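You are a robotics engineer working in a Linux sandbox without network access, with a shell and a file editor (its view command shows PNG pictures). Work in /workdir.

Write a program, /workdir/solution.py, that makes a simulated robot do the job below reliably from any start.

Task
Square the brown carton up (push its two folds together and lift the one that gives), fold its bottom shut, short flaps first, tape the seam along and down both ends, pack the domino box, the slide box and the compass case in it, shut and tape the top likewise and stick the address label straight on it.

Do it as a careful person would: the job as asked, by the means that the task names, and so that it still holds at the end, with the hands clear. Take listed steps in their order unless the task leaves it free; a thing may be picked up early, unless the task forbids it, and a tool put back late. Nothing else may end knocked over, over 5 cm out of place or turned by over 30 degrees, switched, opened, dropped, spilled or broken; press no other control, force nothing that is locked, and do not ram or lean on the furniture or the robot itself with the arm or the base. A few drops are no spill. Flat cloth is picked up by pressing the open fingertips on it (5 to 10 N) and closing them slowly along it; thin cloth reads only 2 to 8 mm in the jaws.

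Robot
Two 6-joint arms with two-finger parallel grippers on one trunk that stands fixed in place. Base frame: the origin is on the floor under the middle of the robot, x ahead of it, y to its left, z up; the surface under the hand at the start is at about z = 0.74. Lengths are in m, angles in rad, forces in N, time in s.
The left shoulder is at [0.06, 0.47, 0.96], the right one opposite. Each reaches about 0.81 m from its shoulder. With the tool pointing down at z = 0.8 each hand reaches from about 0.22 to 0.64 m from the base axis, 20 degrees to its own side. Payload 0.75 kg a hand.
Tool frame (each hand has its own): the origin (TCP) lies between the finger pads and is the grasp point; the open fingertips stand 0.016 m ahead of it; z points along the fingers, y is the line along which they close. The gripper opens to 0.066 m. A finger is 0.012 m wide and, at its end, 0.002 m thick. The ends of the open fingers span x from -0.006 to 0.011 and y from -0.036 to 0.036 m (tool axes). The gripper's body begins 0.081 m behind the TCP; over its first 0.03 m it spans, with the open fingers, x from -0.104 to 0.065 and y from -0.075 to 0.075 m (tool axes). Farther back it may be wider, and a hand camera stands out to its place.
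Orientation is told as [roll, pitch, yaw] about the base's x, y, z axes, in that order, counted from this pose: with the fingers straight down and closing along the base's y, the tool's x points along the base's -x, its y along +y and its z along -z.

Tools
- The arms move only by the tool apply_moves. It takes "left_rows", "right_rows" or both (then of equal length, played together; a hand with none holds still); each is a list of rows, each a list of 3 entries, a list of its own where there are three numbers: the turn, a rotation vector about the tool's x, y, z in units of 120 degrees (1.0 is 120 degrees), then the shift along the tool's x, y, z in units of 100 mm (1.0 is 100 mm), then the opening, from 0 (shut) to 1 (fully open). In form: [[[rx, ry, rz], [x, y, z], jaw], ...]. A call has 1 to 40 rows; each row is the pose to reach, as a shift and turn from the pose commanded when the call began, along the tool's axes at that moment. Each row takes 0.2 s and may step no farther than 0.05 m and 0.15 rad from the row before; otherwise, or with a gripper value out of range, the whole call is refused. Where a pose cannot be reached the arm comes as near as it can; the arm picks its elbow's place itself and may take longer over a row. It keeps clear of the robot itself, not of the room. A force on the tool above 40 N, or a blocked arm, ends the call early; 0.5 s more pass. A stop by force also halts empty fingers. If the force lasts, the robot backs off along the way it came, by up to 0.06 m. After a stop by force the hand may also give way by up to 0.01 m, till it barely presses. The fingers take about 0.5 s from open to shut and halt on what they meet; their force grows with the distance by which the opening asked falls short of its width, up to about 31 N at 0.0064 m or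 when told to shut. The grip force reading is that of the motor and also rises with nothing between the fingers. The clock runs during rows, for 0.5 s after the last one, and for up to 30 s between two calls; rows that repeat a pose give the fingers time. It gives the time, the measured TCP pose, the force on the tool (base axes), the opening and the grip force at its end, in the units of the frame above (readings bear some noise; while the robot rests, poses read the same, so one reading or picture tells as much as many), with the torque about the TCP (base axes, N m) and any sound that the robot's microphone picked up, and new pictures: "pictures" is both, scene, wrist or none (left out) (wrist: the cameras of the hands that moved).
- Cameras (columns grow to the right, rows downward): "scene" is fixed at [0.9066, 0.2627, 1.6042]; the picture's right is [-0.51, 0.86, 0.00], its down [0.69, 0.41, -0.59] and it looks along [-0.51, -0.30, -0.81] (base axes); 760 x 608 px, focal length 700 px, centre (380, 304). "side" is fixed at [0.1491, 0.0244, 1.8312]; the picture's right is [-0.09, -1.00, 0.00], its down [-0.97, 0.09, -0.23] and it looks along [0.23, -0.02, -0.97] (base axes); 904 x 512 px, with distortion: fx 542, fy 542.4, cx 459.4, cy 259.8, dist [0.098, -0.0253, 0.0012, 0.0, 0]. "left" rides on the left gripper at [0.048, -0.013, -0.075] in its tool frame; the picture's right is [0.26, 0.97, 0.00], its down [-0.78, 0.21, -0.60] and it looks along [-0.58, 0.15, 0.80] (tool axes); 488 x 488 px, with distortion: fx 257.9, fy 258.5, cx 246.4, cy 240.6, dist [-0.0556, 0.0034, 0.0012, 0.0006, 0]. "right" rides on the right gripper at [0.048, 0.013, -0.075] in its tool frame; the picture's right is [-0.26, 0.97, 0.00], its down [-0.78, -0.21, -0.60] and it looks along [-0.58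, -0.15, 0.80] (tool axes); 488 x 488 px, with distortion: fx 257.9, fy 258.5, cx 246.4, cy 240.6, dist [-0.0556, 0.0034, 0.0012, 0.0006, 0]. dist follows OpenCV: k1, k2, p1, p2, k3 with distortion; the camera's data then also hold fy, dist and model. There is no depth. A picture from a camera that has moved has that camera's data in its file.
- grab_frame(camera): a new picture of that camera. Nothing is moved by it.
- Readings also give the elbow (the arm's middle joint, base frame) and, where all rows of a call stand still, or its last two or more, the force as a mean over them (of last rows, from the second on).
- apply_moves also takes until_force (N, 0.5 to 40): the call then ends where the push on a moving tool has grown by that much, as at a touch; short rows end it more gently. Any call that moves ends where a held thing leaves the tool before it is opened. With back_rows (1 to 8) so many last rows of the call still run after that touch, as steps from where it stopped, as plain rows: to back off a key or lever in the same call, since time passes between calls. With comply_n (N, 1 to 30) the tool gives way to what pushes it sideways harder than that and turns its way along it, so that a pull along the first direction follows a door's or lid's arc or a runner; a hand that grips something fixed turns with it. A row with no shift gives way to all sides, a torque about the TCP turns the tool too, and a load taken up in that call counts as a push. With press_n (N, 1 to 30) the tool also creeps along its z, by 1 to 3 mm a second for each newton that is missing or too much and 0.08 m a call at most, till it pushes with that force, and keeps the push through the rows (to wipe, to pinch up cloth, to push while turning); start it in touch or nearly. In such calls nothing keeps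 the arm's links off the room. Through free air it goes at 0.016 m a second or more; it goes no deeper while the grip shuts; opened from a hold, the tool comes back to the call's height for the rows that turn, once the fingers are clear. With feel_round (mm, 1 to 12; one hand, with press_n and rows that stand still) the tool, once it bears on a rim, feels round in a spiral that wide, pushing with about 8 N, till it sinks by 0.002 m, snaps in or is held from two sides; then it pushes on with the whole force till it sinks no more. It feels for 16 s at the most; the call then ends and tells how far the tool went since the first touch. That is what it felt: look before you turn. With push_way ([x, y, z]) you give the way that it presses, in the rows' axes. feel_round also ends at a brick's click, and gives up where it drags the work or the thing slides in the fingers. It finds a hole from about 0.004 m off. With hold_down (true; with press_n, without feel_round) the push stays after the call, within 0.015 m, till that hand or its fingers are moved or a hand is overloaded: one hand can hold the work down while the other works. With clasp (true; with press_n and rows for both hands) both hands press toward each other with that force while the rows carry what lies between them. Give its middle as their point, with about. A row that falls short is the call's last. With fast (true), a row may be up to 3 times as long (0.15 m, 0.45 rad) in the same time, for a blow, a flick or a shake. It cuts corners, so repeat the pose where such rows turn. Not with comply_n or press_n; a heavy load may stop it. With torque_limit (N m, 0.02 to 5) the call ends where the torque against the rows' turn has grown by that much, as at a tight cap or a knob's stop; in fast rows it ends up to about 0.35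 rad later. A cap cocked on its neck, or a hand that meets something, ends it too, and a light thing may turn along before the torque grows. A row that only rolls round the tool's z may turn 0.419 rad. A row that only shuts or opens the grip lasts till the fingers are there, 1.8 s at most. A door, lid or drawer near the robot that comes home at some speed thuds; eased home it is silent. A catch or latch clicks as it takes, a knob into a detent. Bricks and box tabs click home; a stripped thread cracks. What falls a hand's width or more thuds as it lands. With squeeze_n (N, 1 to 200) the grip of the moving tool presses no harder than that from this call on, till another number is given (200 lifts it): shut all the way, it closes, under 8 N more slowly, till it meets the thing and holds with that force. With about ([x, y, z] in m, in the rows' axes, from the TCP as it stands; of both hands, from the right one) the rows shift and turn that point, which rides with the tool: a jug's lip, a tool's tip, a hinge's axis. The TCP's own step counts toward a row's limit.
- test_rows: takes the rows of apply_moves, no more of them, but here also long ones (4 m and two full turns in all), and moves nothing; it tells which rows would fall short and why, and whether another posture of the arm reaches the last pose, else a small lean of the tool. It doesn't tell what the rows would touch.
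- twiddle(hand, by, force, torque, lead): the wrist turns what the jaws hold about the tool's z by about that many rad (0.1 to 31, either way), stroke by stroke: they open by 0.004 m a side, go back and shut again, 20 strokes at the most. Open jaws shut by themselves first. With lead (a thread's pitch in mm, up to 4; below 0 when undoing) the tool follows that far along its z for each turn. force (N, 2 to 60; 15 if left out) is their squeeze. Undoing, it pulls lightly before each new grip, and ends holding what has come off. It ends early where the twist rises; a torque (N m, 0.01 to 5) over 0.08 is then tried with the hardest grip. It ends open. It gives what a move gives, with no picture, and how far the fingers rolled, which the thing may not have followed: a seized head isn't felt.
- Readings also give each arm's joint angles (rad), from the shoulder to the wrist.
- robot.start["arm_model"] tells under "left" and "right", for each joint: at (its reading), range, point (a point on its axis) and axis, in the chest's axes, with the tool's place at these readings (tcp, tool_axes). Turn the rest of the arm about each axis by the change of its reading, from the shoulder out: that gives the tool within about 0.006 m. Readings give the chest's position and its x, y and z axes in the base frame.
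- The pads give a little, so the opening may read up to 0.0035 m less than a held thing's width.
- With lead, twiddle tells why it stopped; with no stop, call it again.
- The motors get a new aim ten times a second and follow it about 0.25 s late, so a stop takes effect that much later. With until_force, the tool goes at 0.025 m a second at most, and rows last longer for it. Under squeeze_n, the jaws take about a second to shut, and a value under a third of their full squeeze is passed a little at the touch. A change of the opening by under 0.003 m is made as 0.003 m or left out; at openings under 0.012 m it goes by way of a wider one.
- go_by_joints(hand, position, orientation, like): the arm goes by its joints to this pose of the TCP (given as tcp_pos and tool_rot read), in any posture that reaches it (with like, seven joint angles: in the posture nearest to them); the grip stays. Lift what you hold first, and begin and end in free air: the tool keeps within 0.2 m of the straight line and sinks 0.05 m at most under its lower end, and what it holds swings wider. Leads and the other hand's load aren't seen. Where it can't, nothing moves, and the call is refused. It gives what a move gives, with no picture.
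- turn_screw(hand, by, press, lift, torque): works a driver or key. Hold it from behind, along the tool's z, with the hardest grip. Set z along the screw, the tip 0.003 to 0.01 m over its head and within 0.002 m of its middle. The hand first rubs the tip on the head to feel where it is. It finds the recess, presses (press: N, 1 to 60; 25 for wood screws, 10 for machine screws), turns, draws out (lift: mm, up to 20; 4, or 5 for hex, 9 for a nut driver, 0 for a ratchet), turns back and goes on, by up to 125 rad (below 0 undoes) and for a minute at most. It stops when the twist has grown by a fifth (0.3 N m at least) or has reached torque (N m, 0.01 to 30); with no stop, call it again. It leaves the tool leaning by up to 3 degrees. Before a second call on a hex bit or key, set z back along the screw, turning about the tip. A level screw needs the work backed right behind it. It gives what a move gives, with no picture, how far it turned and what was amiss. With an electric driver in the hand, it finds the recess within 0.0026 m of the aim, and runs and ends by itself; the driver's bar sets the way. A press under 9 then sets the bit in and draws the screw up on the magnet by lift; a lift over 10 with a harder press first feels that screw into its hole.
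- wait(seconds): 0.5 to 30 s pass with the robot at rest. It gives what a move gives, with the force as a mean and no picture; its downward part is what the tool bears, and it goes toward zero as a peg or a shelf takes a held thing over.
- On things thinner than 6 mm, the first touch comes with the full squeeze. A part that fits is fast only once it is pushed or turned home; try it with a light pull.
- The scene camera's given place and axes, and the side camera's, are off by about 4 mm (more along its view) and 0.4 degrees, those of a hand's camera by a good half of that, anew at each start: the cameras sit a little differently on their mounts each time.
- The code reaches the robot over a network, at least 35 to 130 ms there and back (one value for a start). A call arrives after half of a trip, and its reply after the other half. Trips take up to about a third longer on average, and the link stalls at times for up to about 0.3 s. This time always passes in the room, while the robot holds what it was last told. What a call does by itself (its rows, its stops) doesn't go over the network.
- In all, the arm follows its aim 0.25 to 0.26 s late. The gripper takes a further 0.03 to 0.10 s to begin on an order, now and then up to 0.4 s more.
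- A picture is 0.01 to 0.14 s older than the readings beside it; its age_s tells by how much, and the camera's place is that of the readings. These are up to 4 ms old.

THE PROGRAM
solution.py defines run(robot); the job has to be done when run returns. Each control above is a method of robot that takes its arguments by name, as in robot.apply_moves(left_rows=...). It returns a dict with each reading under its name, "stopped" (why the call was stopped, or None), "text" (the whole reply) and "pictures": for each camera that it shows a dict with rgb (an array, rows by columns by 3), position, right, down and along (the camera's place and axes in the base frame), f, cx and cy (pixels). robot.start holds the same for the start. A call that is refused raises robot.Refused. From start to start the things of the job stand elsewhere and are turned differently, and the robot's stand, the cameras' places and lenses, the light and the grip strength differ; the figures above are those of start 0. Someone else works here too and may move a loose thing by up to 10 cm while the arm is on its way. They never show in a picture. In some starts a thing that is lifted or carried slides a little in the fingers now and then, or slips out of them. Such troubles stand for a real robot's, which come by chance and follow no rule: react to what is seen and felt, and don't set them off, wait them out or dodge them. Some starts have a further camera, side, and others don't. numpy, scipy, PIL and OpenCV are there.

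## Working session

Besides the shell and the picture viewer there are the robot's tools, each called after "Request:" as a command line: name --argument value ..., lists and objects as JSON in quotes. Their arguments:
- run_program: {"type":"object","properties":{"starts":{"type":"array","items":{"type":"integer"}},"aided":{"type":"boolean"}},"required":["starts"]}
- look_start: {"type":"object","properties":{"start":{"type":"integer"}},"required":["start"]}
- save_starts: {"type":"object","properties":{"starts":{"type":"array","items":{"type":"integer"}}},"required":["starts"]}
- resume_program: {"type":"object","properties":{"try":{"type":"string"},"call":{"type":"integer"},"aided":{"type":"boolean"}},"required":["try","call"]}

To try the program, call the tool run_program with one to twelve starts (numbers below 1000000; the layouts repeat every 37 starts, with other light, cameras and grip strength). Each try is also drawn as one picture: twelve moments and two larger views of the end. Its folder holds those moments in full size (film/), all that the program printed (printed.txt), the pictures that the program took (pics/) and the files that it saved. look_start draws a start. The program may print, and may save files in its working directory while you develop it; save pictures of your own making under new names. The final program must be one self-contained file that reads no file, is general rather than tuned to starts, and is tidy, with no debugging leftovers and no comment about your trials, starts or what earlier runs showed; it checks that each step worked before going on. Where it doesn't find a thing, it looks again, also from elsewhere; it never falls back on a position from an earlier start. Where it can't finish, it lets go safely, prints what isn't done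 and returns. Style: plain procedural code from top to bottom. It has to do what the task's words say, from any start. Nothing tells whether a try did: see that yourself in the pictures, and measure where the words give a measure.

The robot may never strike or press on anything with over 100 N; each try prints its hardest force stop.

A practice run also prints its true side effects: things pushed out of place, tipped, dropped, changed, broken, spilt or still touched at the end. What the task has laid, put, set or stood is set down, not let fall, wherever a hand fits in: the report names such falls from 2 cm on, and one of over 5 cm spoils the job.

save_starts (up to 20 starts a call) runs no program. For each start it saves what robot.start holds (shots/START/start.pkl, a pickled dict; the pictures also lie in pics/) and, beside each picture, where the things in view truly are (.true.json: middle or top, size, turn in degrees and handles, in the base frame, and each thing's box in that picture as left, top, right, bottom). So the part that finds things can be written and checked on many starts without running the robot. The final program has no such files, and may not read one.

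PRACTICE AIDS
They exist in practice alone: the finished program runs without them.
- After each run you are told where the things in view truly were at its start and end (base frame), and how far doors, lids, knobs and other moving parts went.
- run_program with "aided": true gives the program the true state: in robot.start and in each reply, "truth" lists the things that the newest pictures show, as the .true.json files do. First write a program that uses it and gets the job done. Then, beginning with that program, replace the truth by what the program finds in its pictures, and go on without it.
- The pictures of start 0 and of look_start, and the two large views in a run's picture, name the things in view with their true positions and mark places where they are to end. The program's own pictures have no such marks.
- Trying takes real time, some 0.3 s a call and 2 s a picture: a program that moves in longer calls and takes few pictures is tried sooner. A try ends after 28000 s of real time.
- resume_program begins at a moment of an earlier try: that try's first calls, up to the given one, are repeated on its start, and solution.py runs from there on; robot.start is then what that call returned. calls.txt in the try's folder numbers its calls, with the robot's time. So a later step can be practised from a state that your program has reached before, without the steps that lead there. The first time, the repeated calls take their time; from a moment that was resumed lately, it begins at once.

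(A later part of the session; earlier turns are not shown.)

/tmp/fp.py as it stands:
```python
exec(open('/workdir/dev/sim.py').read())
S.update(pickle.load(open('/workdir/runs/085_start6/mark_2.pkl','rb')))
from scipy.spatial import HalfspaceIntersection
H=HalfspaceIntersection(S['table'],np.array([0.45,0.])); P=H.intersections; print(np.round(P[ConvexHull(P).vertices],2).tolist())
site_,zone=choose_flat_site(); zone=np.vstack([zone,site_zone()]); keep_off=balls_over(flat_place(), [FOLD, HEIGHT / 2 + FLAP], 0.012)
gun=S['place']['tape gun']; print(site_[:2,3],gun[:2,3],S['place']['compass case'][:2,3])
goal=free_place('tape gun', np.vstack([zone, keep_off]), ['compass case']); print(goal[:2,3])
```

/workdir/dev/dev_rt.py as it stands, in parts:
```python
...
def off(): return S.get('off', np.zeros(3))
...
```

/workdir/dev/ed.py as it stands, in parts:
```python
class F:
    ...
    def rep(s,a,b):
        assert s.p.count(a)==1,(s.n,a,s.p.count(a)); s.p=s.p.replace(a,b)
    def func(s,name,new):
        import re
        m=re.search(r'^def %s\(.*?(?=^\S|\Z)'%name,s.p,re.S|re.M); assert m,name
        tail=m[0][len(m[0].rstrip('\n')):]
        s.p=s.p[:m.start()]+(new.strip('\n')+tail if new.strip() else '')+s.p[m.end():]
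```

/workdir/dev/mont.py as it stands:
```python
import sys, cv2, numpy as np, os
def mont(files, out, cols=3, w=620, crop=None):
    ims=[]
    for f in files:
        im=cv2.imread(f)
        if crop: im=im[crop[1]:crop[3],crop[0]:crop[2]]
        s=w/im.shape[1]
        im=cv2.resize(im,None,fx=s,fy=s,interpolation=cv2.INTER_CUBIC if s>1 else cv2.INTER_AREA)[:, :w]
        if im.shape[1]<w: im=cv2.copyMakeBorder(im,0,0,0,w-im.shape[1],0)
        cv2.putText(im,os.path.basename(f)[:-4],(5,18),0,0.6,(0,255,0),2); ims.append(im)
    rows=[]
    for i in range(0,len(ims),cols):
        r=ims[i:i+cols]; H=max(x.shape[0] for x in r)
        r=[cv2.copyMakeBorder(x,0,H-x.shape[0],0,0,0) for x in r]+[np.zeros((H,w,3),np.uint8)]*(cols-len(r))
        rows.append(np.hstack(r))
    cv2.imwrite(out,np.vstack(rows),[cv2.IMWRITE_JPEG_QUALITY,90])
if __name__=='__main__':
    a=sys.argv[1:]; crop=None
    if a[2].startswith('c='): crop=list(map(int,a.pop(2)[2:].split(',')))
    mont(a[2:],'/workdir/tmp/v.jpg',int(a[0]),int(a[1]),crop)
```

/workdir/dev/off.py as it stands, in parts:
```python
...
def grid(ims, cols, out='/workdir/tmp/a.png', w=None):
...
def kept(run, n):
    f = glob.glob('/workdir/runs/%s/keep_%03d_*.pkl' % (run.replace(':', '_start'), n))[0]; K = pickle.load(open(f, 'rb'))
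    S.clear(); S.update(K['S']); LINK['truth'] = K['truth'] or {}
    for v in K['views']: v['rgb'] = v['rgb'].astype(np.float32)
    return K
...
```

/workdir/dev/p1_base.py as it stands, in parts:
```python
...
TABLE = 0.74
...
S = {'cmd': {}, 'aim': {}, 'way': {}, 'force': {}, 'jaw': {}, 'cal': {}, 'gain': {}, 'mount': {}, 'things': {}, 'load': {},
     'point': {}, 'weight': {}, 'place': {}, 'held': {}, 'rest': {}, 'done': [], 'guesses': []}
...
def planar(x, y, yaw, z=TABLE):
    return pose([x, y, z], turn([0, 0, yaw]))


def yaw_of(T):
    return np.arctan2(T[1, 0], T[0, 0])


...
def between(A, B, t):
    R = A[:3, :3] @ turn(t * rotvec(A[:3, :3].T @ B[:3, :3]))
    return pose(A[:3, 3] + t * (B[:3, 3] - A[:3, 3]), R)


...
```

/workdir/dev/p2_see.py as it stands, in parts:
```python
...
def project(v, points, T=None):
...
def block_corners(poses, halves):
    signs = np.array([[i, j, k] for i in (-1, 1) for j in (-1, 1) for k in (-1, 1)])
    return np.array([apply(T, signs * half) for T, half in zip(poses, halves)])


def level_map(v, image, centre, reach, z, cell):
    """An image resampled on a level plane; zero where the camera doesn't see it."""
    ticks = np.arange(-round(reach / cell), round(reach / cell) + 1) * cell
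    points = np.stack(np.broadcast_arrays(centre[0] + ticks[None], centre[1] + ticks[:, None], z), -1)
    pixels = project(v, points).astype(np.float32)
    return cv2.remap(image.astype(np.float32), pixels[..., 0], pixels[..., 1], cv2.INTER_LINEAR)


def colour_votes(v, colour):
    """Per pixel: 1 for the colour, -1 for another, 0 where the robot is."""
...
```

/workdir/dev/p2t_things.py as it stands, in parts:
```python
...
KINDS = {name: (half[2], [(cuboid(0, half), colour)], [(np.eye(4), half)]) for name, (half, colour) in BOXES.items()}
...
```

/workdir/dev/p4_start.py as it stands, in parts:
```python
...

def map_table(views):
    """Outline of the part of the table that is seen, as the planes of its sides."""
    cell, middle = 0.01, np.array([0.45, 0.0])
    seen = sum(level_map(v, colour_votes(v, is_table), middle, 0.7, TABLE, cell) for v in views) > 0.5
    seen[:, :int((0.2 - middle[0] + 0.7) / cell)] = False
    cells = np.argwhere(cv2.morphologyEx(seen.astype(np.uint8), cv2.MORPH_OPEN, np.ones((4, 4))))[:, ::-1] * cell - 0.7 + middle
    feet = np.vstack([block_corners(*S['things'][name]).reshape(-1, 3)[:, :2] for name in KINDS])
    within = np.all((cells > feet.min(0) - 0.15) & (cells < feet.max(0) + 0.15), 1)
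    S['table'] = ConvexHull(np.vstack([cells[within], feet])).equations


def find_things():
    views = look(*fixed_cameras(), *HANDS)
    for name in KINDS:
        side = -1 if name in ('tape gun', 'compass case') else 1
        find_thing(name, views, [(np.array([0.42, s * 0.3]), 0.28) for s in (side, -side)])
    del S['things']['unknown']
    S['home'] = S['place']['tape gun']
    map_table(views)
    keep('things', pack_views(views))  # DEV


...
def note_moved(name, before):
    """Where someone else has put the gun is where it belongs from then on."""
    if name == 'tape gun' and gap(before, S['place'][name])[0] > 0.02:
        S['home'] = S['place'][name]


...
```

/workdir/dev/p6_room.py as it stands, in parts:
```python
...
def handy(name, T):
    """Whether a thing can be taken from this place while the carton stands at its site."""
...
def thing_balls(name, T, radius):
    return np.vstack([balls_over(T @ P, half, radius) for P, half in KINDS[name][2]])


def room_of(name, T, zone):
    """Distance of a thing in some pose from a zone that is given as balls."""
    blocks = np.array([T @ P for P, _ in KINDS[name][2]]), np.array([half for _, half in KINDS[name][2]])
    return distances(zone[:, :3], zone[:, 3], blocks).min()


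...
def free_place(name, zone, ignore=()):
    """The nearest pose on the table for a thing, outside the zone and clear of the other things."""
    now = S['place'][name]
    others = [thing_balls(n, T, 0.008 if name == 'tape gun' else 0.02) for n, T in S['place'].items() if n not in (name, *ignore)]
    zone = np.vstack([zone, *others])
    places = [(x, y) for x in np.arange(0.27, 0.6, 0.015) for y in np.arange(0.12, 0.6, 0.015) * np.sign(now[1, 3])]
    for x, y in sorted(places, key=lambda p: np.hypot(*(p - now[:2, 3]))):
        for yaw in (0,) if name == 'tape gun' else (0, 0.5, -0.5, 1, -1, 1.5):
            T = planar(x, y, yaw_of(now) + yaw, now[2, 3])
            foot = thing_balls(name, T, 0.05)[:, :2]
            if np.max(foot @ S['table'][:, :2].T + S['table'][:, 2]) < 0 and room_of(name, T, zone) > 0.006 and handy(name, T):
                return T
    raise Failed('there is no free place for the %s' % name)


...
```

```bash
cd /workdir/dev; cat dev_rt.py build.py dry.py ed.py; cat /tmp/drift.py
```

```text
# ---- DEV runtime
import sys, pickle, base64, time, traceback
np.set_printoptions(precision=4, suppress=True, linewidth=220)
def log(*a, **k):
    with open('log.txt', 'a') as f: print(*a, file=f, **k)
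def after_call(name, r):
    S['n'] = S.get('n', 0) + 1
    if name != 'grab_frame': LINK.pop('truth', None)
    if r.get('truth') is not None: LINK.setdefault('truth', {}).update({t['name']: t for t in r['truth']})
    if name == 'grab_frame': return
    s = '#%d t=%.0f' % (S['n'], r['time_s'])
    for h in HANDS:
        if h in S['aim'] and LINK.get('was' + h) is not S['aim'][h]:
            LINK['was' + h] = S['aim'][h]
            M, C = tool(h), aimed(h)
            LINK.setdefault('raw', []).append((h, joints(h), S['cmd'][h], r[h + '_wrist_force'], r[h + '_ft_torque'], S['aim'][h]))
            s += ' | %s %s e%s r%s F%s w%.1f g%.0f' % (h[0], np.round(M[:3, 3], 3), np.round((M[:3, 3] - C[:3, 3]) * 1000).astype(int), np.round(np.degrees(rotvec(M[:3, :3] @ C[:3, :3].T)), 1), np.round(r[h + '_wrist_force']).astype(int), r[h + '_width'] * 1000, r[h + '_gripper_force'])
    if r['stopped']: s += ' STOP ' + str(r['stopped'])[:110]
    extra = [l for l in r['text'].split('\n') if not l.startswith(('stops so far', 'stopped in', 'left_', 'right_', 'chest', 'time_s', 'left joints', 'right joints'))]
    for l in extra:
        if l.startswith('heard'): LINK.setdefault('heard', []).append(l[7:])
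    if LINK.get('quiet') == 2: extra = [l for l in extra if not l.startswith('heard') or 'crack' in l or 'thud' in l]
    if not LINK.get('quiet') or r['stopped'] or extra: log(' '.join(s.split()), *extra)
def mark(name):
    log('== MARK', name, S.get('n', 0))
    S['last'] = {k: v for k, v in LINK['last'].items() if k not in ('pictures', 'truth')}
    pickle.dump(S, open('mark_%s.pkl' % name, 'wb'))
def show(*names):
    T = LINK.get('truth', {})
    now = lambda n: '%.0f' % T['brown carton ' + n]['now'] if 'brown carton ' + n in T else '?'
    for n, t in T.items():
        if any(k in n for k in names) and 'now' not in t and 'centre' in t and n != 'brown carton': log('     T', n, t['centre'], 'yaw', t['yaw'], 'tilt', t['tilt'], t['foot_top_z'])
    if 'carton' in names and T:
        t = T.get('brown carton')
        log('     C', *([t['centre'], 'yaw', t['yaw'], 'tilt', t['tilt']] if t else []), 'corner', now('left wall'), now('right wall'), *[e + ' ' + ','.join(now('%s %s flap' % (w, e)) for w in ('front', 'right', 'back', 'left')) for e in ('bottom', 'top')])
def peek(*names, cam='side'):
    v = look(cam); show('carton', *names); return v[0]
def keep(name, x):
    LINK['kept'] = LINK.get('kept', 0) + 1
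    pickle.dump(x, open('keep_%03d_%s.pkl' % (S.get('n', 0), name), 'wb'))
def true_carton():
    """carton frame from the truth: front wall's middle, and flap pivots"""
    T = LINK.get('truth', {}); g = lambda n: T.get('brown carton ' + n)
    out = {}
    for k, n in enumerate(['front', 'right', 'back', 'left']):
        for e, (end, off) in enumerate((('bottom', 4), ('top', 8))):
            t = g('%s %s flap' % (n, end))
            if t: out[off + k] = (np.array(t['centre']), t['now'])
    return out
def report_carton(views, T, shape, spread, counts):
    P = plates(T, shape); tr = true_carton(); e = ''
    if tr:
        C = np.array([c for c, a in tr.values()]) + off()
        E = min((np.array([P[k - k % 4 + (k + r) % 4][:3, 3] for k in tr]) - C for r in (0, 2)), key=lambda E: np.abs(E).sum()) * 1000
        e = 'err %s dev %s' % (np.round(E.mean(0)).astype(int), np.round(np.abs(E - E.mean(0)).max(0)).astype(int))
    log('  FIT', np.round(T[:3, 3], 3), 'yaw %.0f' % np.degrees(yaw_of(T)), ','.join('%.0f' % a for a in np.degrees(shape)), '%.2f' % (counts[:, 0].sum() / (counts[:, 1].sum() + 20)), ' '.join('%d/%d' % tuple(c) for c in counts), e)
def heard():
    h = LINK.pop('heard', []); return ','.join(h)
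TRUE_NAME = {'tape gun': 'blue tape gun', 'label': 'address label'}
def report_thing(name, views, place, spread, counts):
    t = LINK.get('truth', {}).get(TRUE_NAME.get(name, name)); e = ''
    if t: e = 'err %s %.1f' % (np.round((place[:2] - t['centre'][:2] - off()[:2]) * 1000, 1), (np.degrees(place[2]) - t['yaw'] + 90) % 180 - 90 if name in BOXES else (np.degrees(place[2]) - t['yaw'] + 180) % 360 - 180)
    log('  THING %-12s' % name, np.round(place[:2], 3), '%.0f' % np.degrees(wrap(place[2])), e, 'spread', np.round(spread[:2] * 1000, 1), ' '.join('%d/%d' % tuple(c) for c in counts))
def off(): return S.get('off', np.zeros(3))
def note_offset(place):
    t = LINK.get('truth', {}).get('brown carton')
    if LINK.get('truth'): S['off'] = np.zeros(3)
    if t:
        S['off'] = np.r_[apply(planar(*place), [-0.075, 0, 0])[:2] - t['centre'][:2], 0]; log('OFF', S['off'] * 1000, 'yaw', round(np.degrees(place[2]) - t['yaw'], 1))
def pack_views(views): return dict(views=[{k: (x.astype(np.float16) if k == 'rgb' else x) for k, x in v.items() if k != 'soft'} for v in views], truth=LINK.get('truth'), S={k: x for k, x in S.items() if k != 'last'})
def true_pose(name):
    t = LINK.get('truth', {}).get(TRUE_NAME.get(name, name))
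    return t
def report_held(name, hand, G, views, spread, counts):
    t = true_pose(name); e = ''; T = tool(hand) @ inv(G)
    if t:
        e = 'err(tool) %s' % np.round(tool(hand)[:3, :3].T @ (T[:3, 3] - t['centre'] - off()) * 1000, 1)
        if 'handles' in t:
            v = tool(hand)[:3, :3].T @ (np.array(t['centre']) - t['handles'][0]); e += ' true lam %.1f' % np.degrees(np.arctan2(v[2], v[0]))
    log('  HELD', name, np.round(G[:3, 3] * 1000, 1), 'lam %.1f' % np.degrees(np.arctan2(G[0, 2], abs(G[0, 0]))), e, 'spread', np.round(spread[[0, 2, 4]] * [1000, 1000, 57], 1), ' '.join('%d/%d' % tuple(c) for c in counts))
    keep('held', dict(pack_views(views), G=G, name=name, hand=hand, T=tool(hand)))
def report_gun(views, g, spread, counts):
    t = true_pose('tape gun'); T = tool('right') @ inv(gun_grip(g)); e = ''; D = inv(deck())
    if t:
        c, h = apply(inv(T), t['centre'] + off()), apply(inv(T), t['handles'][0] + off())
        v = c - h; yaw = np.arctan2(v[1], v[0]) - np.arctan2(0.017, 0.093); pit = np.arctan2(-v[2], np.hypot(v[0], v[1]))
        e = 'true %s' % np.round(apply(D @ T @ pose(c, turn([0, 0, yaw]) @ turn([0, pit, 0])), ROLLER) * 1000).astype(int)
    x = (D @ T)[:3, 0]
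    log('  GUN', np.round(g[:3] * 1000).astype(int), np.degrees(g[3:]).round(1), 'at', np.round(apply(D @ T, ROLLER) * 1000).astype(int), e, 'lean %.0f' % np.degrees(np.arctan2(-x[1], -x[2])),
        'F', np.round(D[:3, :3] @ LINK['last']['right_wrist_force']).astype(int), 'w%.1f' % (1000 * width('right')), ' '.join('%d/%d' % tuple(c) for c in counts), heard())
    keep('gun', dict(pack_views(views), g=g, T=tool('right')))
def dev_run(robot, first, last, resume=None, without=()):
    import zlib
    LINK.update(quiet=2, without=without)
    try:
        if resume:
            S.update(pickle.loads(zlib.decompress(base64.b64decode(resume)))); LINK.update(robot=robot, last=robot.start)
            if not isinstance(S['rest'], dict): S['rest'] = {'tape gun': S['rest']}
            if 'tape gun' in S['place']: S.setdefault('home', S['place']['tape gun'])
            if 'left_tcp_pos' not in robot.start: LINK['last'] = S['last']
        else: begin(robot)
        if 'experiment' in globals(): return experiment(robot)
        for k in range(first, last + 1):
            t0 = time.time(); persist(STEPS[k][1]); h = heard()
            log('STEP', k, STEPS[k][0], 'done t=%.0f' % LINK['last']['time_s'], 'real %.0f' % (time.time() - t0), h[:80]); mark(str(k + 1))
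    except Exception as e:
        log('FAIL', traceback.format_exc()[-700:]); print('FAIL', repr(e)[:200])
        try: look(*fixed_cameras(), *HANDS); show('carton')
        except Exception: pass
def gun_truth(what):
    if 'off' not in S: return log('  ', what, heard())
    look('scene'); t = true_pose('tape gun')
    if not t: return log('  ', what, heard())
    T = tool('right') @ inv(gun_grip(S['grasp'])); D = inv(deck())
    c, h = apply(inv(T), t['centre'] + off()), apply(inv(T), t['handles'][0] + off())
    v = c - h; yaw = np.arctan2(v[1], v[0]) - np.arctan2(0.017, 0.093); pit = np.arctan2(-v[2], np.hypot(v[0], v[1]))
    W = D @ T @ pose(c, turn([0, 0, yaw]) @ turn([0, pit, 0]))
    log('  ', what, np.round(apply(W, ROLLER) * 1000).astype(int), 'tw %.1f p %.1f' % (np.degrees(yaw + S['grasp'][4]), np.degrees(pit)), 'tilt', t['tilt'], 'F', np.round(D[:3, :3] @ LINK['last']['right_wrist_force']).astype(int), 'w%.1f' % (1000 * width('right')), heard())
"""build.py LAST [RUN FIRST] [x=EXP.py] [noside]: solution.py from the parts; runs steps FIRST..LAST"""
import sys, glob, base64, pickle, zlib
d='/workdir/dev/'; a=sys.argv[1:]
exp=[x[2:] for x in a if x.startswith('x=')]; without=('side',) if 'noside' in a else (); a=[x for x in a if not x.startswith('x=') and x!='noside']
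src=''.join(open(f).read() for f in sorted(glob.glob(d+'p[0-9]*.py')))+open(d+'dev_rt.py').read()+''.join(open(d+x).read() for x in exp)
blob=None; first=0
if len(a)>1:
    run=(glob.glob('/workdir/runs/%s_*'%a[1]) or glob.glob('/workdir/runs/%s'%a[1].replace(':','_start')))[0]; first=int(a[2]) if a[2].isdigit() else 0
    raw=open(run+'/mark_%s.pkl'%a[2],'rb').read(); blob=base64.b64encode(zlib.compress(raw)).decode()
    print('resume',run.split('/')[-1],'call',pickle.loads(raw)['n'])
src+='\n\ndef run(robot):\n    dev_run(robot, %d, %s, %r, %r)\n'%(first,a[0],blob,without)
compile(src,'s','exec'); open('/workdir/solution.py','w').write(src)
exec(open('/workdir/dev/sim.py').read())
def layout(s):
    T={}
    for k in starts():
        if k%37==s:
            for n,t in things(k).items(): T.setdefault(n,t)
    return T
def flat_of(T):
    if 'brown carton' in T: c=T['brown carton']; a=np.radians(c['yaw']); p=np.array(c['centre'][:2])
    else:
        c=T['brown carton front top flap']; a=np.arctan2(c['axis'][1],c['axis'][0]); p=np.array(c['pivot'][:2])-0.048*np.array([-np.sin(a),np.cos(a)])
    return np.r_[p+0.075*np.array([np.cos(a),np.sin(a)]),a]
def P_(t): return planar(*t['centre'][:2],np.radians(t['yaw']),t['centre'][2])
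def see_carton(*a,**k): return 1
def look(*a): return [None]
def glance(): pass
def settle(*a,**k): pass
def peek(*a,**k): pass
def watch_gun(*a): pass
def pack_views(v): return {}
def sharpen(*a): return None
def see_gun(t): return t
def gun_truth(*a): pass
def mark(*a): pass
def listen(): return 'rip snap' if sys._getframe(1).f_locals.get('lean') else 'rip'
def see_label(r): return np.array([-0.034,0,0,0.1])
def holds(*a): return True
def check_box(h): pass
_in=in_carton
def in_carton(n):
    try: _in(n)
    except TypeError: pass
    return True
_of=open_folds
def open_folds(F,first,slide):
    for a in (2,12,28,45,65,92): move(*at_folds(F,a,slide*np.clip(1.3*(a-28)/64,0,1)))
    return True
def find_thing(name,views,regions):
    T=S['place'].get(name, S['rest'].get(name))
    if name=='tape gun': T=pose([*regions[0][0],T[2,3]],T[:3,:3])
    note_thing(name,T); return T
LINES=[]
def log(*a,**k): LINES.append(' '.join(map(str,a)))
S0=pickle.dumps(S)
exec(os.environ.get("SET",""))
for s in map(int,sys.argv[2:]):
    S.clear(); S.update(pickle.loads(S0)); r=fake_at('009','cal'); S['place']={}; LINK['quiet']=2; LINES.clear(); T=layout(s); t0=time.time()
    for h in HANDS: S['force'].setdefault(h,np.zeros(3))
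    S['things']={'board':([pose([0.74, 0, 0.84], rot(Y, 30))], [np.array([0.07, 0.4, 0.2])])}
    T.setdefault('blue tape gun',{'centre':[0.45,T['compass case']['centre'][1]+0.15,0.769],'yaw':10})
    for n in KINDS: note_thing(n,P_(T[TRUE_NAME.get(n,n)]))
    note_carton(lying(*flat_of(T),FLAT[0]),FLAT); S['home']=S['place']['tape gun']
    feet = np.vstack([block_corners(*S['things'][name]).reshape(-1, 3)[:, :2] for name in S['place']]); lo=feet.min(0)-0.01; hi=feet.max(0)+0.06
    S['table']=ConvexHull([[0.25,lo[1]],[0.25,hi[1]],[0.8,hi[1]],[0.8,lo[1]]]).equations
    try:
        for k in range(2,15): STEPS[k][1](); LINES.append('STEP %d'%k)
        res='ok'
    except Failed as e: res='step %d %s'%(k,traceback.format_exc()[-330:] if sys.argv[1]=='v' else e)
    M={}
    for l in LINES:
        w=l.split()
        if w[:1]==["enter"]: M[w[1][0]+"-"+w[2]]=min(M.get(w[1][0]+"-"+w[2],9),float(w[3]))
        if w[:1]==["seam"]: M["seam"]=min(M.get("seam",9),float(w[1]))
    low=["%s:%.2f"%kv for kv in M.items() if kv[1]<float(os.environ.get("LOW",0.1))]
    print(s,res,'t=%.0f'%r.t,'cpu %.0f'%(time.time()-t0),*low)
    if sys.argv[1]=='v': print(' | '.join(' '.join(l.split()) for l in LINES).replace('enter ',''))
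class F:
    def __init__(s,n): s.n=n; s.p=open(n).read()
    def __enter__(s): return s
    def __exit__(s,*a):
        if a[0] is None: open(s.n,'w').write(s.p)
    def rep(s,a,b):
        assert s.p.count(a)==1,(s.n,a,s.p.count(a)); s.p=s.p.replace(a,b)
    def func(s,name,new):
        import re
        m=re.search(r'^def %s\(.*?(?=^\S|\Z)'%name,s.p,re.S|re.M); assert m,name
        tail=m[0][len(m[0].rstrip('\n')):]
        s.p=s.p[:m.start()]+(new.strip('\n')+tail if new.strip() else '')+s.p[m.end():]
import glob,re,sys
for d in sorted(sum((glob.glob('/workdir/runs/%s_*'%r) for r in sys.argv[1:]),[])):
    out=[]; txt=open(d+'/log.txt').read()
    for seg in txt.split('== MARK near')[1:]:
        ph='top' if 'STEP 9' in txt[:txt.index(seg)] else 'bot'
        seg=seg.split('CUT')[0]+seg.split('CUT')[1][:8] if 'CUT' in seg else seg[:1500]
        rows=re.findall(r'^ +(-?\d+) +(-?\d+) (\d+) +(-?[\d.]+) F(-?[\d.]+) \[ *(-?\d+) +(-?\d+) +(-?\d+)\] tw (-?[\d.]+) p (-?[\d.]+).*?w[\d.]+ ?(.*)$',seg,re.M)
        if not rows: continue
        lo=[r for r in rows if r[1]=='-48']
        out.append('%s x0 %s x %s z %s tw %s p %s rips %d %s'%(ph,rows[1][5],*((lo[0][5],lo[0][7],lo[0][8],lo[0][9]) if lo else '????'),sum('rip' in r[10] for r in rows),seg[-8:].strip()))
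    if out: print(d[-11:],' | '.join(out))
```

```bash
cd /workdir/runs; for a in 12.0 28.0 45.0 65.0; do echo "angle $a"; grep -h "folds $a " 08[2-5]_*/log.txt | awk '{print $NF}' | sort -n | tr '\n' ' '; echo; done; python3 /tmp/drift.py 083 084 085; cat /tmp/votes.py
```

```text
angle 12.0
-83.6 -11.1 -2.6 -2.1 -1.3 -1.2 -0.9 -0.9 -0.7 -0.7 -0.7 -0.6 -0.6 -0.5 -0.4 -0.1 -0.0 1.1 1.3 
angle 28.0
-72.1 -5.4 -5.3 -4.5 -4.3 -4.1 -4.1 -3.1 -2.9 -2.9 -2.8 -2.8 -2.8 -2.7 -2.6 -2.6 -1.6 -1.1 9.1 
angle 45.0
-46.8 -10.8 -10.0 -8.9 -8.4 -8.0 -7.5 -7.4 -7.1 -7.0 -6.8 -6.3 -6.2 -6.2 -5.7 -5.1 -5.1 -3.8 10.7 
angle 65.0
-26.4 -17.0 -14.5 -13.1 -12.4 -12.1 -11.9 -11.7 -11.4 -11.4 -10.9 -10.7 -10.3 -10.2 -10.0 -9.8 -8.9 -8.6 38.8 
085_start14 bot x0 -9 x -23 z -54 tw -9.2 p -6.6 rips 2 21 0 6 | top x0 -6 x -32 z -54 tw -9.3 p -9.6 rips 3 46 0 6
/085_start2 bot x0 -10 x -18 z -51 tw -8.2 p -6.1 rips 2 21 0 6 | bot x0 -5 x -34 z -55 tw -11.7 p -11.4 rips 1 29 0 7 | top x0 -4 x -29 z -56 tw -10.3 p -9.5 rips 3 46 0 6
085_start22 bot x0 -5 x -31 z -51 tw -7.3 p -10.3 rips 1 38 0 6 | top x0 -6 x -10 z -47 tw -6.9 p -4.0 rips 3 38 0 6
085_start25 bot x0 -4 x -24 z -55 tw -10.2 p -8.1 rips 2 21 0 6 | top x0 -5 x -20 z -57 tw -10.8 p -7.1 rips 3 46 0 6
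085_start34 bot x0 -1 x -36 z -45 tw -7.1 p -11.7 rips 1 38 0 6 | top x0 -5 x -25 z -46 tw -6.8 p -8.3 rips 2 38 0 6
/085_start4 bot x0 -3 x -27 z -58 tw -11.6 p -8.8 rips 2 21 0 6 | top x0 -4 x -33 z -58 tw -11.9 p -10.7 rips 2 21 0 6
import sys; sys.path.insert(0,'/workdir/dev')
exec(open('/workdir/dev/off.py').read())
ims=[]
for a in sys.argv[1:]:
    run,n=a.rsplit('#'); K=kept(run,int(n))
    P=plates(S['carton'],S['shape']); pts=block_corners(P,PLATES).reshape(-1,3)
    row=[];row2=[]
    for v in K['views']:
        im=np.clip(v['rgb'],0,255).astype(np.uint8); vo=colour_votes(v,is_card)
        m=im.copy(); m[vo>0]=(0.5*m[vo>0]+[0,127,0]).astype(np.uint8); m[vo==0]=(0.5*m[vo==0]+[0,0,127]).astype(np.uint8)
        row.append(cv2.resize(crop(v,im,pts,25),(380,380))); row2.append(cv2.resize(crop(v,m,pts,25),(380,380)))
    ims+=row+row2
grid(ims,4)
```

```bash
cd /workdir/dev; python3 mont.py 2 760 ../shots/6/pics/*scene.png ../shots/6/pics/*side.png ../shots/6/pics/*right.png ../shots/6/pics/*left.png
```

```text
(no output)
```

View /workdir/tmp/v.jpg

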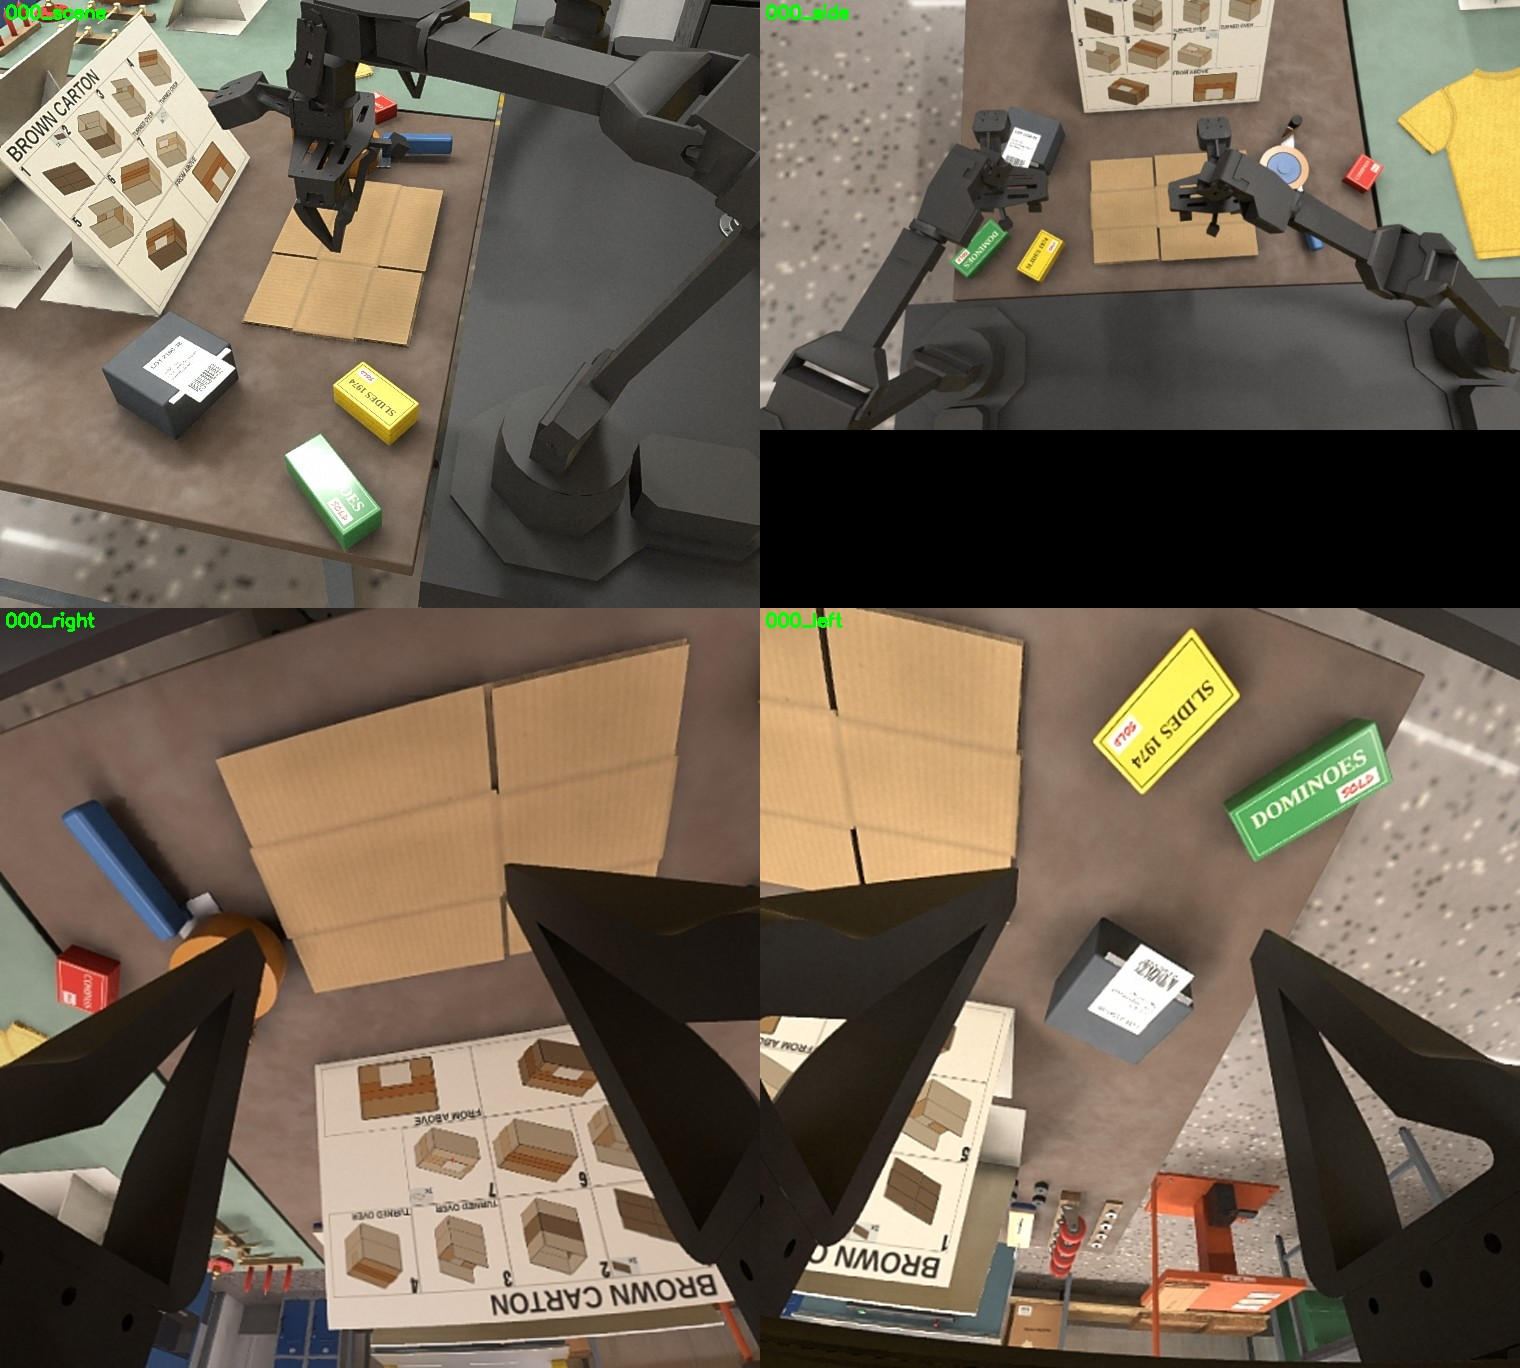

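```bash
cd /workdir/dev; cat >> /tmp/fp.py <<'E'
z2=np.vstack([zone]+[thing_balls('tape gun', between(gun, goal, t), 0.012) for t in (0.5, 1)]+[keep_off]+[thing_balls('tape gun',gun,0.008)])
name='compass case'; now=S['place'][name]; print(np.degrees(yaw_of(now)), np.degrees(yaw_of(gun)))
for x in np.arange(0.63,0.24,-0.015):
    row=''
    for y in np.arange(-0.15,-0.5,-0.015):
        c='.'
        for yaw in (0,0.5,-0.5,1,-1,1.5):
            T=planar(x,y,yaw_of(now)+yaw,now[2,3]); foot=thing_balls(name,T,0.05)[:,:2]
            if np.max(foot @ S['table'][:, :2].T + S['table'][:, 2]) >= 0: continue
            if room_of(name,T,z2)<=0.006: c='z' if c=='.' else c; continue
            c='u'
            if handy(name,T): c='H'; break
        row+=c
    print('%.3f'%x,row)
E
python3 /tmp/fp.py
```

```text
[[0.44, -0.42], [0.75, -0.38], [0.75, 0.55], [0.47, 0.68], [0.41, 0.68], [0.21, 0.56], [0.2, 0.55], [0.2, -0.36], [0.21, -0.38]]
[ 0.458 -0.   ] [ 0.4076 -0.2031] [ 0.4318 -0.3741]
[ 0.36 -0.3 ]
140.499071639321 8.879242126100445
0.630 uuuuuuuuuuuuuuu.........
0.615 zzzzzuuuuuuuuuu.........
0.600 zzzzzzzzzuuuuuu.........
0.585 zzzzzzzzzzzzuuu.........
0.570 zzzzzzzzzzzzzzu.........
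0.555 zzzzzzzzzzzzzzz.........
0.540 zzzzzzzzzzzzzzz.........
0.525 zzzzzzzzzzzzzzz.........
0.510 zzzzzzzzzzzzzzzz........
0.495 zzzzzzzzzzzzzzzz........
0.480 zzzzzzzzzzzzzzzz........
0.465 zzzzzzzzzzzzzzzz........
0.450 zzzzzzzzzzzzzzzz........
0.435 zzzzzzzzzzzzzzzz........
0.420 zzzzzzzzzzzzzzzz........
0.405 zzzzzzzzzzzzzzzz........
0.390 zzzzzzzzzzzzzzzz........
0.375 zzzzzzzzzzzzzzzz........
0.360 zzzzzzzzzzzzzzzz........
0.345 zzzzzzzzzzzzzzz.........
0.330 zzzzzzzzzzzzzzz.........
0.315 zzzzzzzzzzzzzzz.........
0.300 zzzzzzzzzzzzzzz.........
0.285 zzzzzzzzzzzzzzz.........
0.270 zzzzzzzzzzzzzzz.........
0.255 zzzzzzzzzzzzzz..........
0.240 zzuzzzzzzzzzz...........
```

```bash
cd /workdir/dev; cat off.py; grep -n "def level_map" -A14 p2_see.py; grep -n "def colour_votes" -A14 p2_see.py; head -c 1500 sim.py
```

```text
"""offline loader of the solution parts"""
import glob, os, pickle, json, sys
os.chdir('/workdir/dev')
for _f in sorted(glob.glob('/workdir/dev/p[0-9]*.py')) + ['/workdir/dev/dev_rt.py']:
    exec(compile(open(_f).read(), _f, 'exec'))
def log(*a, **k):
    if VERBOSE: print(*a, **k)
VERBOSE = True
def keep(*a): pass
def mark(*a): pass
def things(s):
    T = {}
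    for c in ['scene', 'side', 'left', 'right']:
        f = f'/workdir/shots/{s}/pics/000_{c}.true.json'
        if os.path.exists(f):
            for t in json.load(open(f))['things']: T[t['name']] = t
    return T
def start_views(s):
    st = pickle.load(open(f'/workdir/shots/{s}/start.pkl', 'rb')); LINK['last'] = st
    S['cal'] = {n: np.zeros(18 if n in HANDS else 6) for n in st['pictures']}
    S['gain'] = {}
    return {n: view(n, p) for n, p in st['pictures'].items()}
def starts(): return sorted(int(x) for x in os.listdir('/workdir/shots'))
def grid(ims, cols, out='/workdir/tmp/a.png', w=None):
    if w: ims = [cv2.resize(i, (w, int(i.shape[0] * w / i.shape[1])), interpolation=cv2.INTER_AREA if w < i.shape[1] else cv2.INTER_CUBIC) for i in ims]
    ims = [np.clip(i,0,255) for i in ims]
    ims = [i if i.ndim == 3 else np.dstack([i] * 3) for i in ims]
    W = max(i.shape[1] for i in ims); rows = []
    for k in range(0, len(ims), cols):
        r = ims[k:k + cols]; H = max(i.shape[0] for i in r)
        r = [cv2.copyMakeBorder(i.astype(np.uint8), 0, H - i.shape[0], 0, W - i.shape[1], 0) for i in r] + [np.zeros((H, W, 3), np.uint8)] * (cols - len(r))
        rows.append(np.hstack(r))
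    cv2.imwrite(out, np.vstack(rows)[:, :, ::-1])
def draw(v, poses, outline=None, window=3):
    im = np.clip(v['rgb'],0,255).astype(np.uint8)
    body, local, outward, along, colour = (outline or carton_outline)(poses, v, window)
    P = np.einsum('nij,nj->ni', poses[body, :3, :3], local) + poses[body, :3, 3]
    O, A = (np.einsum('nij,nj->ni', poses[body, :3, :3], a) for a in (outward, along))
    if len(P):
        px, n, found, shown = find_edges(v, P, O, A, colour, window); uv = project(v, P)
        good = found & (np.linalg.norm(px - uv, axis=1) < 1.5)
        for p, g in zip(uv, good): cv2.circle(im, tuple(np.round(p * 8).astype(int).tolist()), 10, (0, 255, 0) if g else (255, 0, 255), -1, cv2.LINE_AA, 3)
    return im
def kept(run, n):
    f = glob.glob('/workdir/runs/%s/keep_%03d_*.pkl' % (run.replace(':', '_start'), n))[0]; K = pickle.load(open(f, 'rb'))
    S.clear(); S.update(K['S']); LINK['truth'] = K['truth'] or {}
    for v in K['views']: v['rgb'] = v['rgb'].astype(np.float32)
    return K
def crop(v, im, pts, pad=15):
    p = project(v, pts); H, W = im.shape[:2]
    c = np.clip(p, 0, [W, H]); lo, hi = c.min(0) - pad, c.max(0) + pad; m = (lo + hi) / 2; r = max(hi - lo) / 2
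    x0, y0, x1, y1 = int(max(0, m[0] - r)), int(max(0, m[1] - r)), int(min(W, m[0] + r)), int(min(H, m[1] + r))
    return im[y0:y1, x0:x1]
154:def level_map(v, image, centre, reach, z, cell):
155-    """An image resampled on a level plane; zero where the camera doesn't see it."""
156-    ticks = np.arange(-round(reach / cell), round(reach / cell) + 1) * cell
157-    points = np.stack(np.broadcast_arrays(centre[0] + ticks[None], centre[1] + ticks[:, None], z), -1)
158-    pixels = project(v, points).astype(np.float32)
159-    return cv2.remap(image.astype(np.float32), pixels[..., 0], pixels[..., 1], cv2.INTER_LINEAR)
160-
161-
162-def colour_votes(v, colour):
163-    """Per pixel: 1 for the colour, -1 for another, 0 where the robot is."""
164-    rgb = cv2.GaussianBlur(v['rgb'], (0, 0), 1.0)
165-    votes = np.where(colour(rgb), 1.0, -1.0)
166-    arms = np.zeros(votes.shape, np.uint8)
167-    for hand in HANDS:
168-        centres, radii = arm_balls(hand, v['q'][hand], v['width'][hand])
162:def colour_votes(v, colour):
163-    """Per pixel: 1 for the colour, -1 for another, 0 where the robot is."""
164-    rgb = cv2.GaussianBlur(v['rgb'], (0, 0), 1.0)
165-    votes = np.where(colour(rgb), 1.0, -1.0)
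166-    arms = np.zeros(votes.shape, np.uint8)
167-    for hand in HANDS:
168-        centres, radii = arm_balls(hand, v['q'][hand], v['width'][hand])
169-        depths = (centres - v['T'][:3, 3]) @ v['T'][:3, 2]
170-        for pixel, radius, depth in zip(project(v, centres), radii, depths):
171-            if depth > 0.02 and np.abs(pixel).max() < 3000:
172-                cv2.circle(arms, tuple(pixel.astype(int).tolist()), int((radius + 0.012) / depth * v['f'][0]), 1, -1)
173-    _, s, value = hsv(rgb)
174-    votes[(arms > 0) & ((s < 0.22) | (value < 0.3)) & ((votes < 0) | is_robot(rgb))] = 0
175-    return votes
176-
"""dry run: a kinematic stand-in for the robot"""
exec(open('/workdir/dev/off.py').read())
class Fake:
    Refused=KeyboardInterrupt
    def __init__(s, start):
        s.start=start; s.t=0; s.q={h:np.delete(start[h+'_joint angles'],2) for h in HANDS}; s.cmd={h:read_pose(h,start) for h in HANDS}; s.jaw={h:1 for h in HANDS}
    def reply(s):
        r={'time_s':s.t,'stopped':None,'text':'','pictures':s.start['pictures']}
        for h in HANDS:
            q=s.q[h]+sag(h,s.q[h]); T=fk(h,q,NOMINAL)
            r.update({h+'_joint angles':np.insert(q,2,0),h+'_tcp_pos':T[:3,3],h+'_tool_rot':Rotation.from_matrix(T[:3,:3]@DOWN).as_euler('xyz'),h+'_width':0.066*s.jaw[h],h+'_wrist_force':np.zeros(3),h+'_mean force':np.zeros(3),h+'_gripper_force':0,h+'_ft_torque':np.zeros(3)})
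        return r
    def go_by_joints(s,hand,position,orientation,like):
        T=pose(position,Rotation.from_euler('xyz',orientation).as_matrix()@DOWN); s.cmd[hand]=T; s.q[hand]=nearest(hand,T,np.delete(like,2),NOMINAL); s.t+=0.7; return s.reply()
    def apply_moves(s,**k):
        for h in HANDS:
            if h+'_rows' in k:
                B=P=s.cmd[h]
                for r,p,j in k[h+'_rows']:
                    T=B@pose(np.array(p)/10,turn(np.array(r)*np.radians(120))); d,a=gap(P,T); P=T
                    assert d<=0.05 and a<=0.15,(d,a)
                    q=nearest(h,T,s.q[h],NOMINAL)
                    if q is None: print('unreachable row',h)
                    else: s.q[h]=q
                   
```

```bash
cd /workdir/dev; cat > /tmp/e1.py <<'E'
from ed import F
with F('p4_start.py') as f:
    f.func('map_table', '''
def map_table(views):
    """Note the table's outline: the rectangle round the things, grown for as long as the table is seen beyond it."""
    cell, middle = 0.01, np.array([0.45, 0.0])
    seen = sum(level_map(v, colour_votes(v, is_table), middle, 1.0, TABLE, cell) for v in views).T > 0.3
    feet = np.vstack([block_corners(*S['things'][name]).reshape(-1, 3)[:, :2] for name in KINDS])
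    (near, right), (far, left) = np.round((np.array([feet.min(0), feet.max(0)]) - middle + 1.0) / cell).astype(int)

    def beyond(strips):
        return cell * np.argmax(np.r_[strips.mean(1)[2:15] < 0.4, True])

    front, sides = seen[near::-1, right:left], seen[near:far + 15].T
    S['table'] = feet.min(0) - [beyond(front), beyond(sides[right::-1])], feet.max(0) + [0.1, beyond(sides[left:])]
''')
    f.rep("S['home'] = S['place']['tape gun']\n    map_table", "S['home'] = S['berth'] = S['place']['tape gun']\n    map_table")
    f.rep("        S['home'] = S['place'][name]", "        S['home'] = S['berth'] = S['place'][name]")
with F('p6_room.py') as f:
    f.rep("if np.max(foot @ S['table'][:, :2].T + S['table'][:, 2]) < 0 and room_of", "if np.all((S['table'][0] < foot) & (foot < S['table'][1])) and room_of")
E
PYTHONPATH=. python3 /tmp/e1.py; cat > /tmp/tb.py <<'E'
exec(open('/workdir/dev/off.py').read())
ims=[]
for f in sorted(glob.glob('/workdir/runs/08[2-5]_*/keep_*_things.pkl')):
    K=kept(f.split('/')[3], int(f.split('keep_')[1][:3])); out=[]
    for vs in (K['views'],[v for v in K['views'] if v['name']!='side']):
        map_table(vs); out.append(S['table'])
    feet = np.vstack([block_corners(*S['things'][name]).reshape(-1, 3)[:, :2] for name in KINDS])
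    print(f.split('/')[3], 'feet',feet.min(0).round(2),feet.max(0).round(2), *[np.round(o,2).ravel() for o in out])
    v=[v for v in K['views'] if v['name']=='side'][0]; im=np.clip(v['rgb'],0,255).astype(np.uint8).copy()
    for (lo,hi),c in zip(out,((0,255,0),(255,0,255))):
        P=project(v,np.array([[lo[0],lo[1],TABLE],[lo[0],hi[1],TABLE],[hi[0],hi[1],TABLE],[hi[0],lo[1],TABLE]])); cv2.polylines(im,[P.astype(np.int32)],True,c,2)
    ims.append(im[40:400,130:860])
grid(ims[:16],4,w=400)
E
python3 /tmp/tb.py
```

```text
082_start1 feet [ 0.35 -0.31] [0.67 0.52] [ 0.3  -0.33  0.77  0.65] [ 0.3  -0.33  0.77  0.65]
082_start10 feet [ 0.29 -0.41] [0.7  0.48] [ 0.25 -0.43  0.8   0.48] [ 0.25 -0.44  0.8   0.48]
082_start22 feet [ 0.25 -0.41] [0.62 0.47] [ 0.25 -0.41  0.72  0.54] [ 0.25 -0.41  0.72  0.54]
082_start25 feet [ 0.34 -0.41] [0.66 0.47] [ 0.29 -0.41  0.76  0.6 ] [ 0.3  -0.41  0.76  0.54]
082_start3 feet [ 0.27 -0.47] [0.64 0.39] [ 0.2  -0.48  0.74  0.52] [ 0.2  -0.48  0.74  0.52]
082_start30 feet [ 0.27 -0.42] [0.62 0.46] [ 0.26 -0.43  0.72  0.48] [ 0.26 -0.43  0.72  0.48]
082_start34 feet [ 0.27 -0.52] [0.61 0.4 ] [ 0.25 -0.52  0.71  0.53] [ 0.25 -0.52  0.71  0.45]
082_start7 feet [ 0.29 -0.44] [0.62 0.45] [ 0.25 -0.48  0.72  0.58] [ 0.25 -0.48  0.72  0.45]
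085_start10 feet [ 0.29 -0.41] [0.7  0.48] [ 0.25 -0.43  0.8   0.48] [ 0.25 -0.43  0.8   0.48]
085_start14 feet [ 0.33 -0.37] [0.72 0.52] [ 0.3  -0.38  0.82  0.54] [ 0.2  -0.38  0.82  0.54]
085_start2 feet [ 0.26 -0.44] [0.57 0.5 ] [ 0.21 -0.44  0.67  0.5 ] [ 0.21 -0.44  0.67  0.5 ]
085_start22 feet [ 0.25 -0.41] [0.62 0.47] [ 0.25 -0.41  0.72  0.54] [ 0.25 -0.41  0.72  0.54]
085_start25 feet [ 0.34 -0.42] [0.66 0.47] [ 0.3  -0.42  0.76  0.6 ] [ 0.3  -0.42  0.76  0.55]
085_start30 feet [ 0.27 -0.42] [0.62 0.46] [ 0.26 -0.43  0.72  0.48] [ 0.26 -0.43  0.72  0.48]
085_start34 feet [ 0.27 -0.52] [0.62 0.4 ] [ 0.25 -0.52  0.72  0.53] [ 0.25 -0.52  0.72  0.45]
085_start4 feet [ 0.28 -0.47] [0.64 0.4 ] [ 0.25 -0.48  0.74  0.49] [ 0.25 -0.48  0.74  0.53]
085_start6 feet [ 0.22 -0.42] [0.61 0.54] [ 0.2  -0.42  0.71  0.63] [ 0.2  -0.42  0.71  0.56]
085_start8 feet [ 0.3 -0.5] [0.69 0.4 ] [ 0.3  -0.5   0.79  0.46] [ 0.3  -0.5   0.79  0.45]
```

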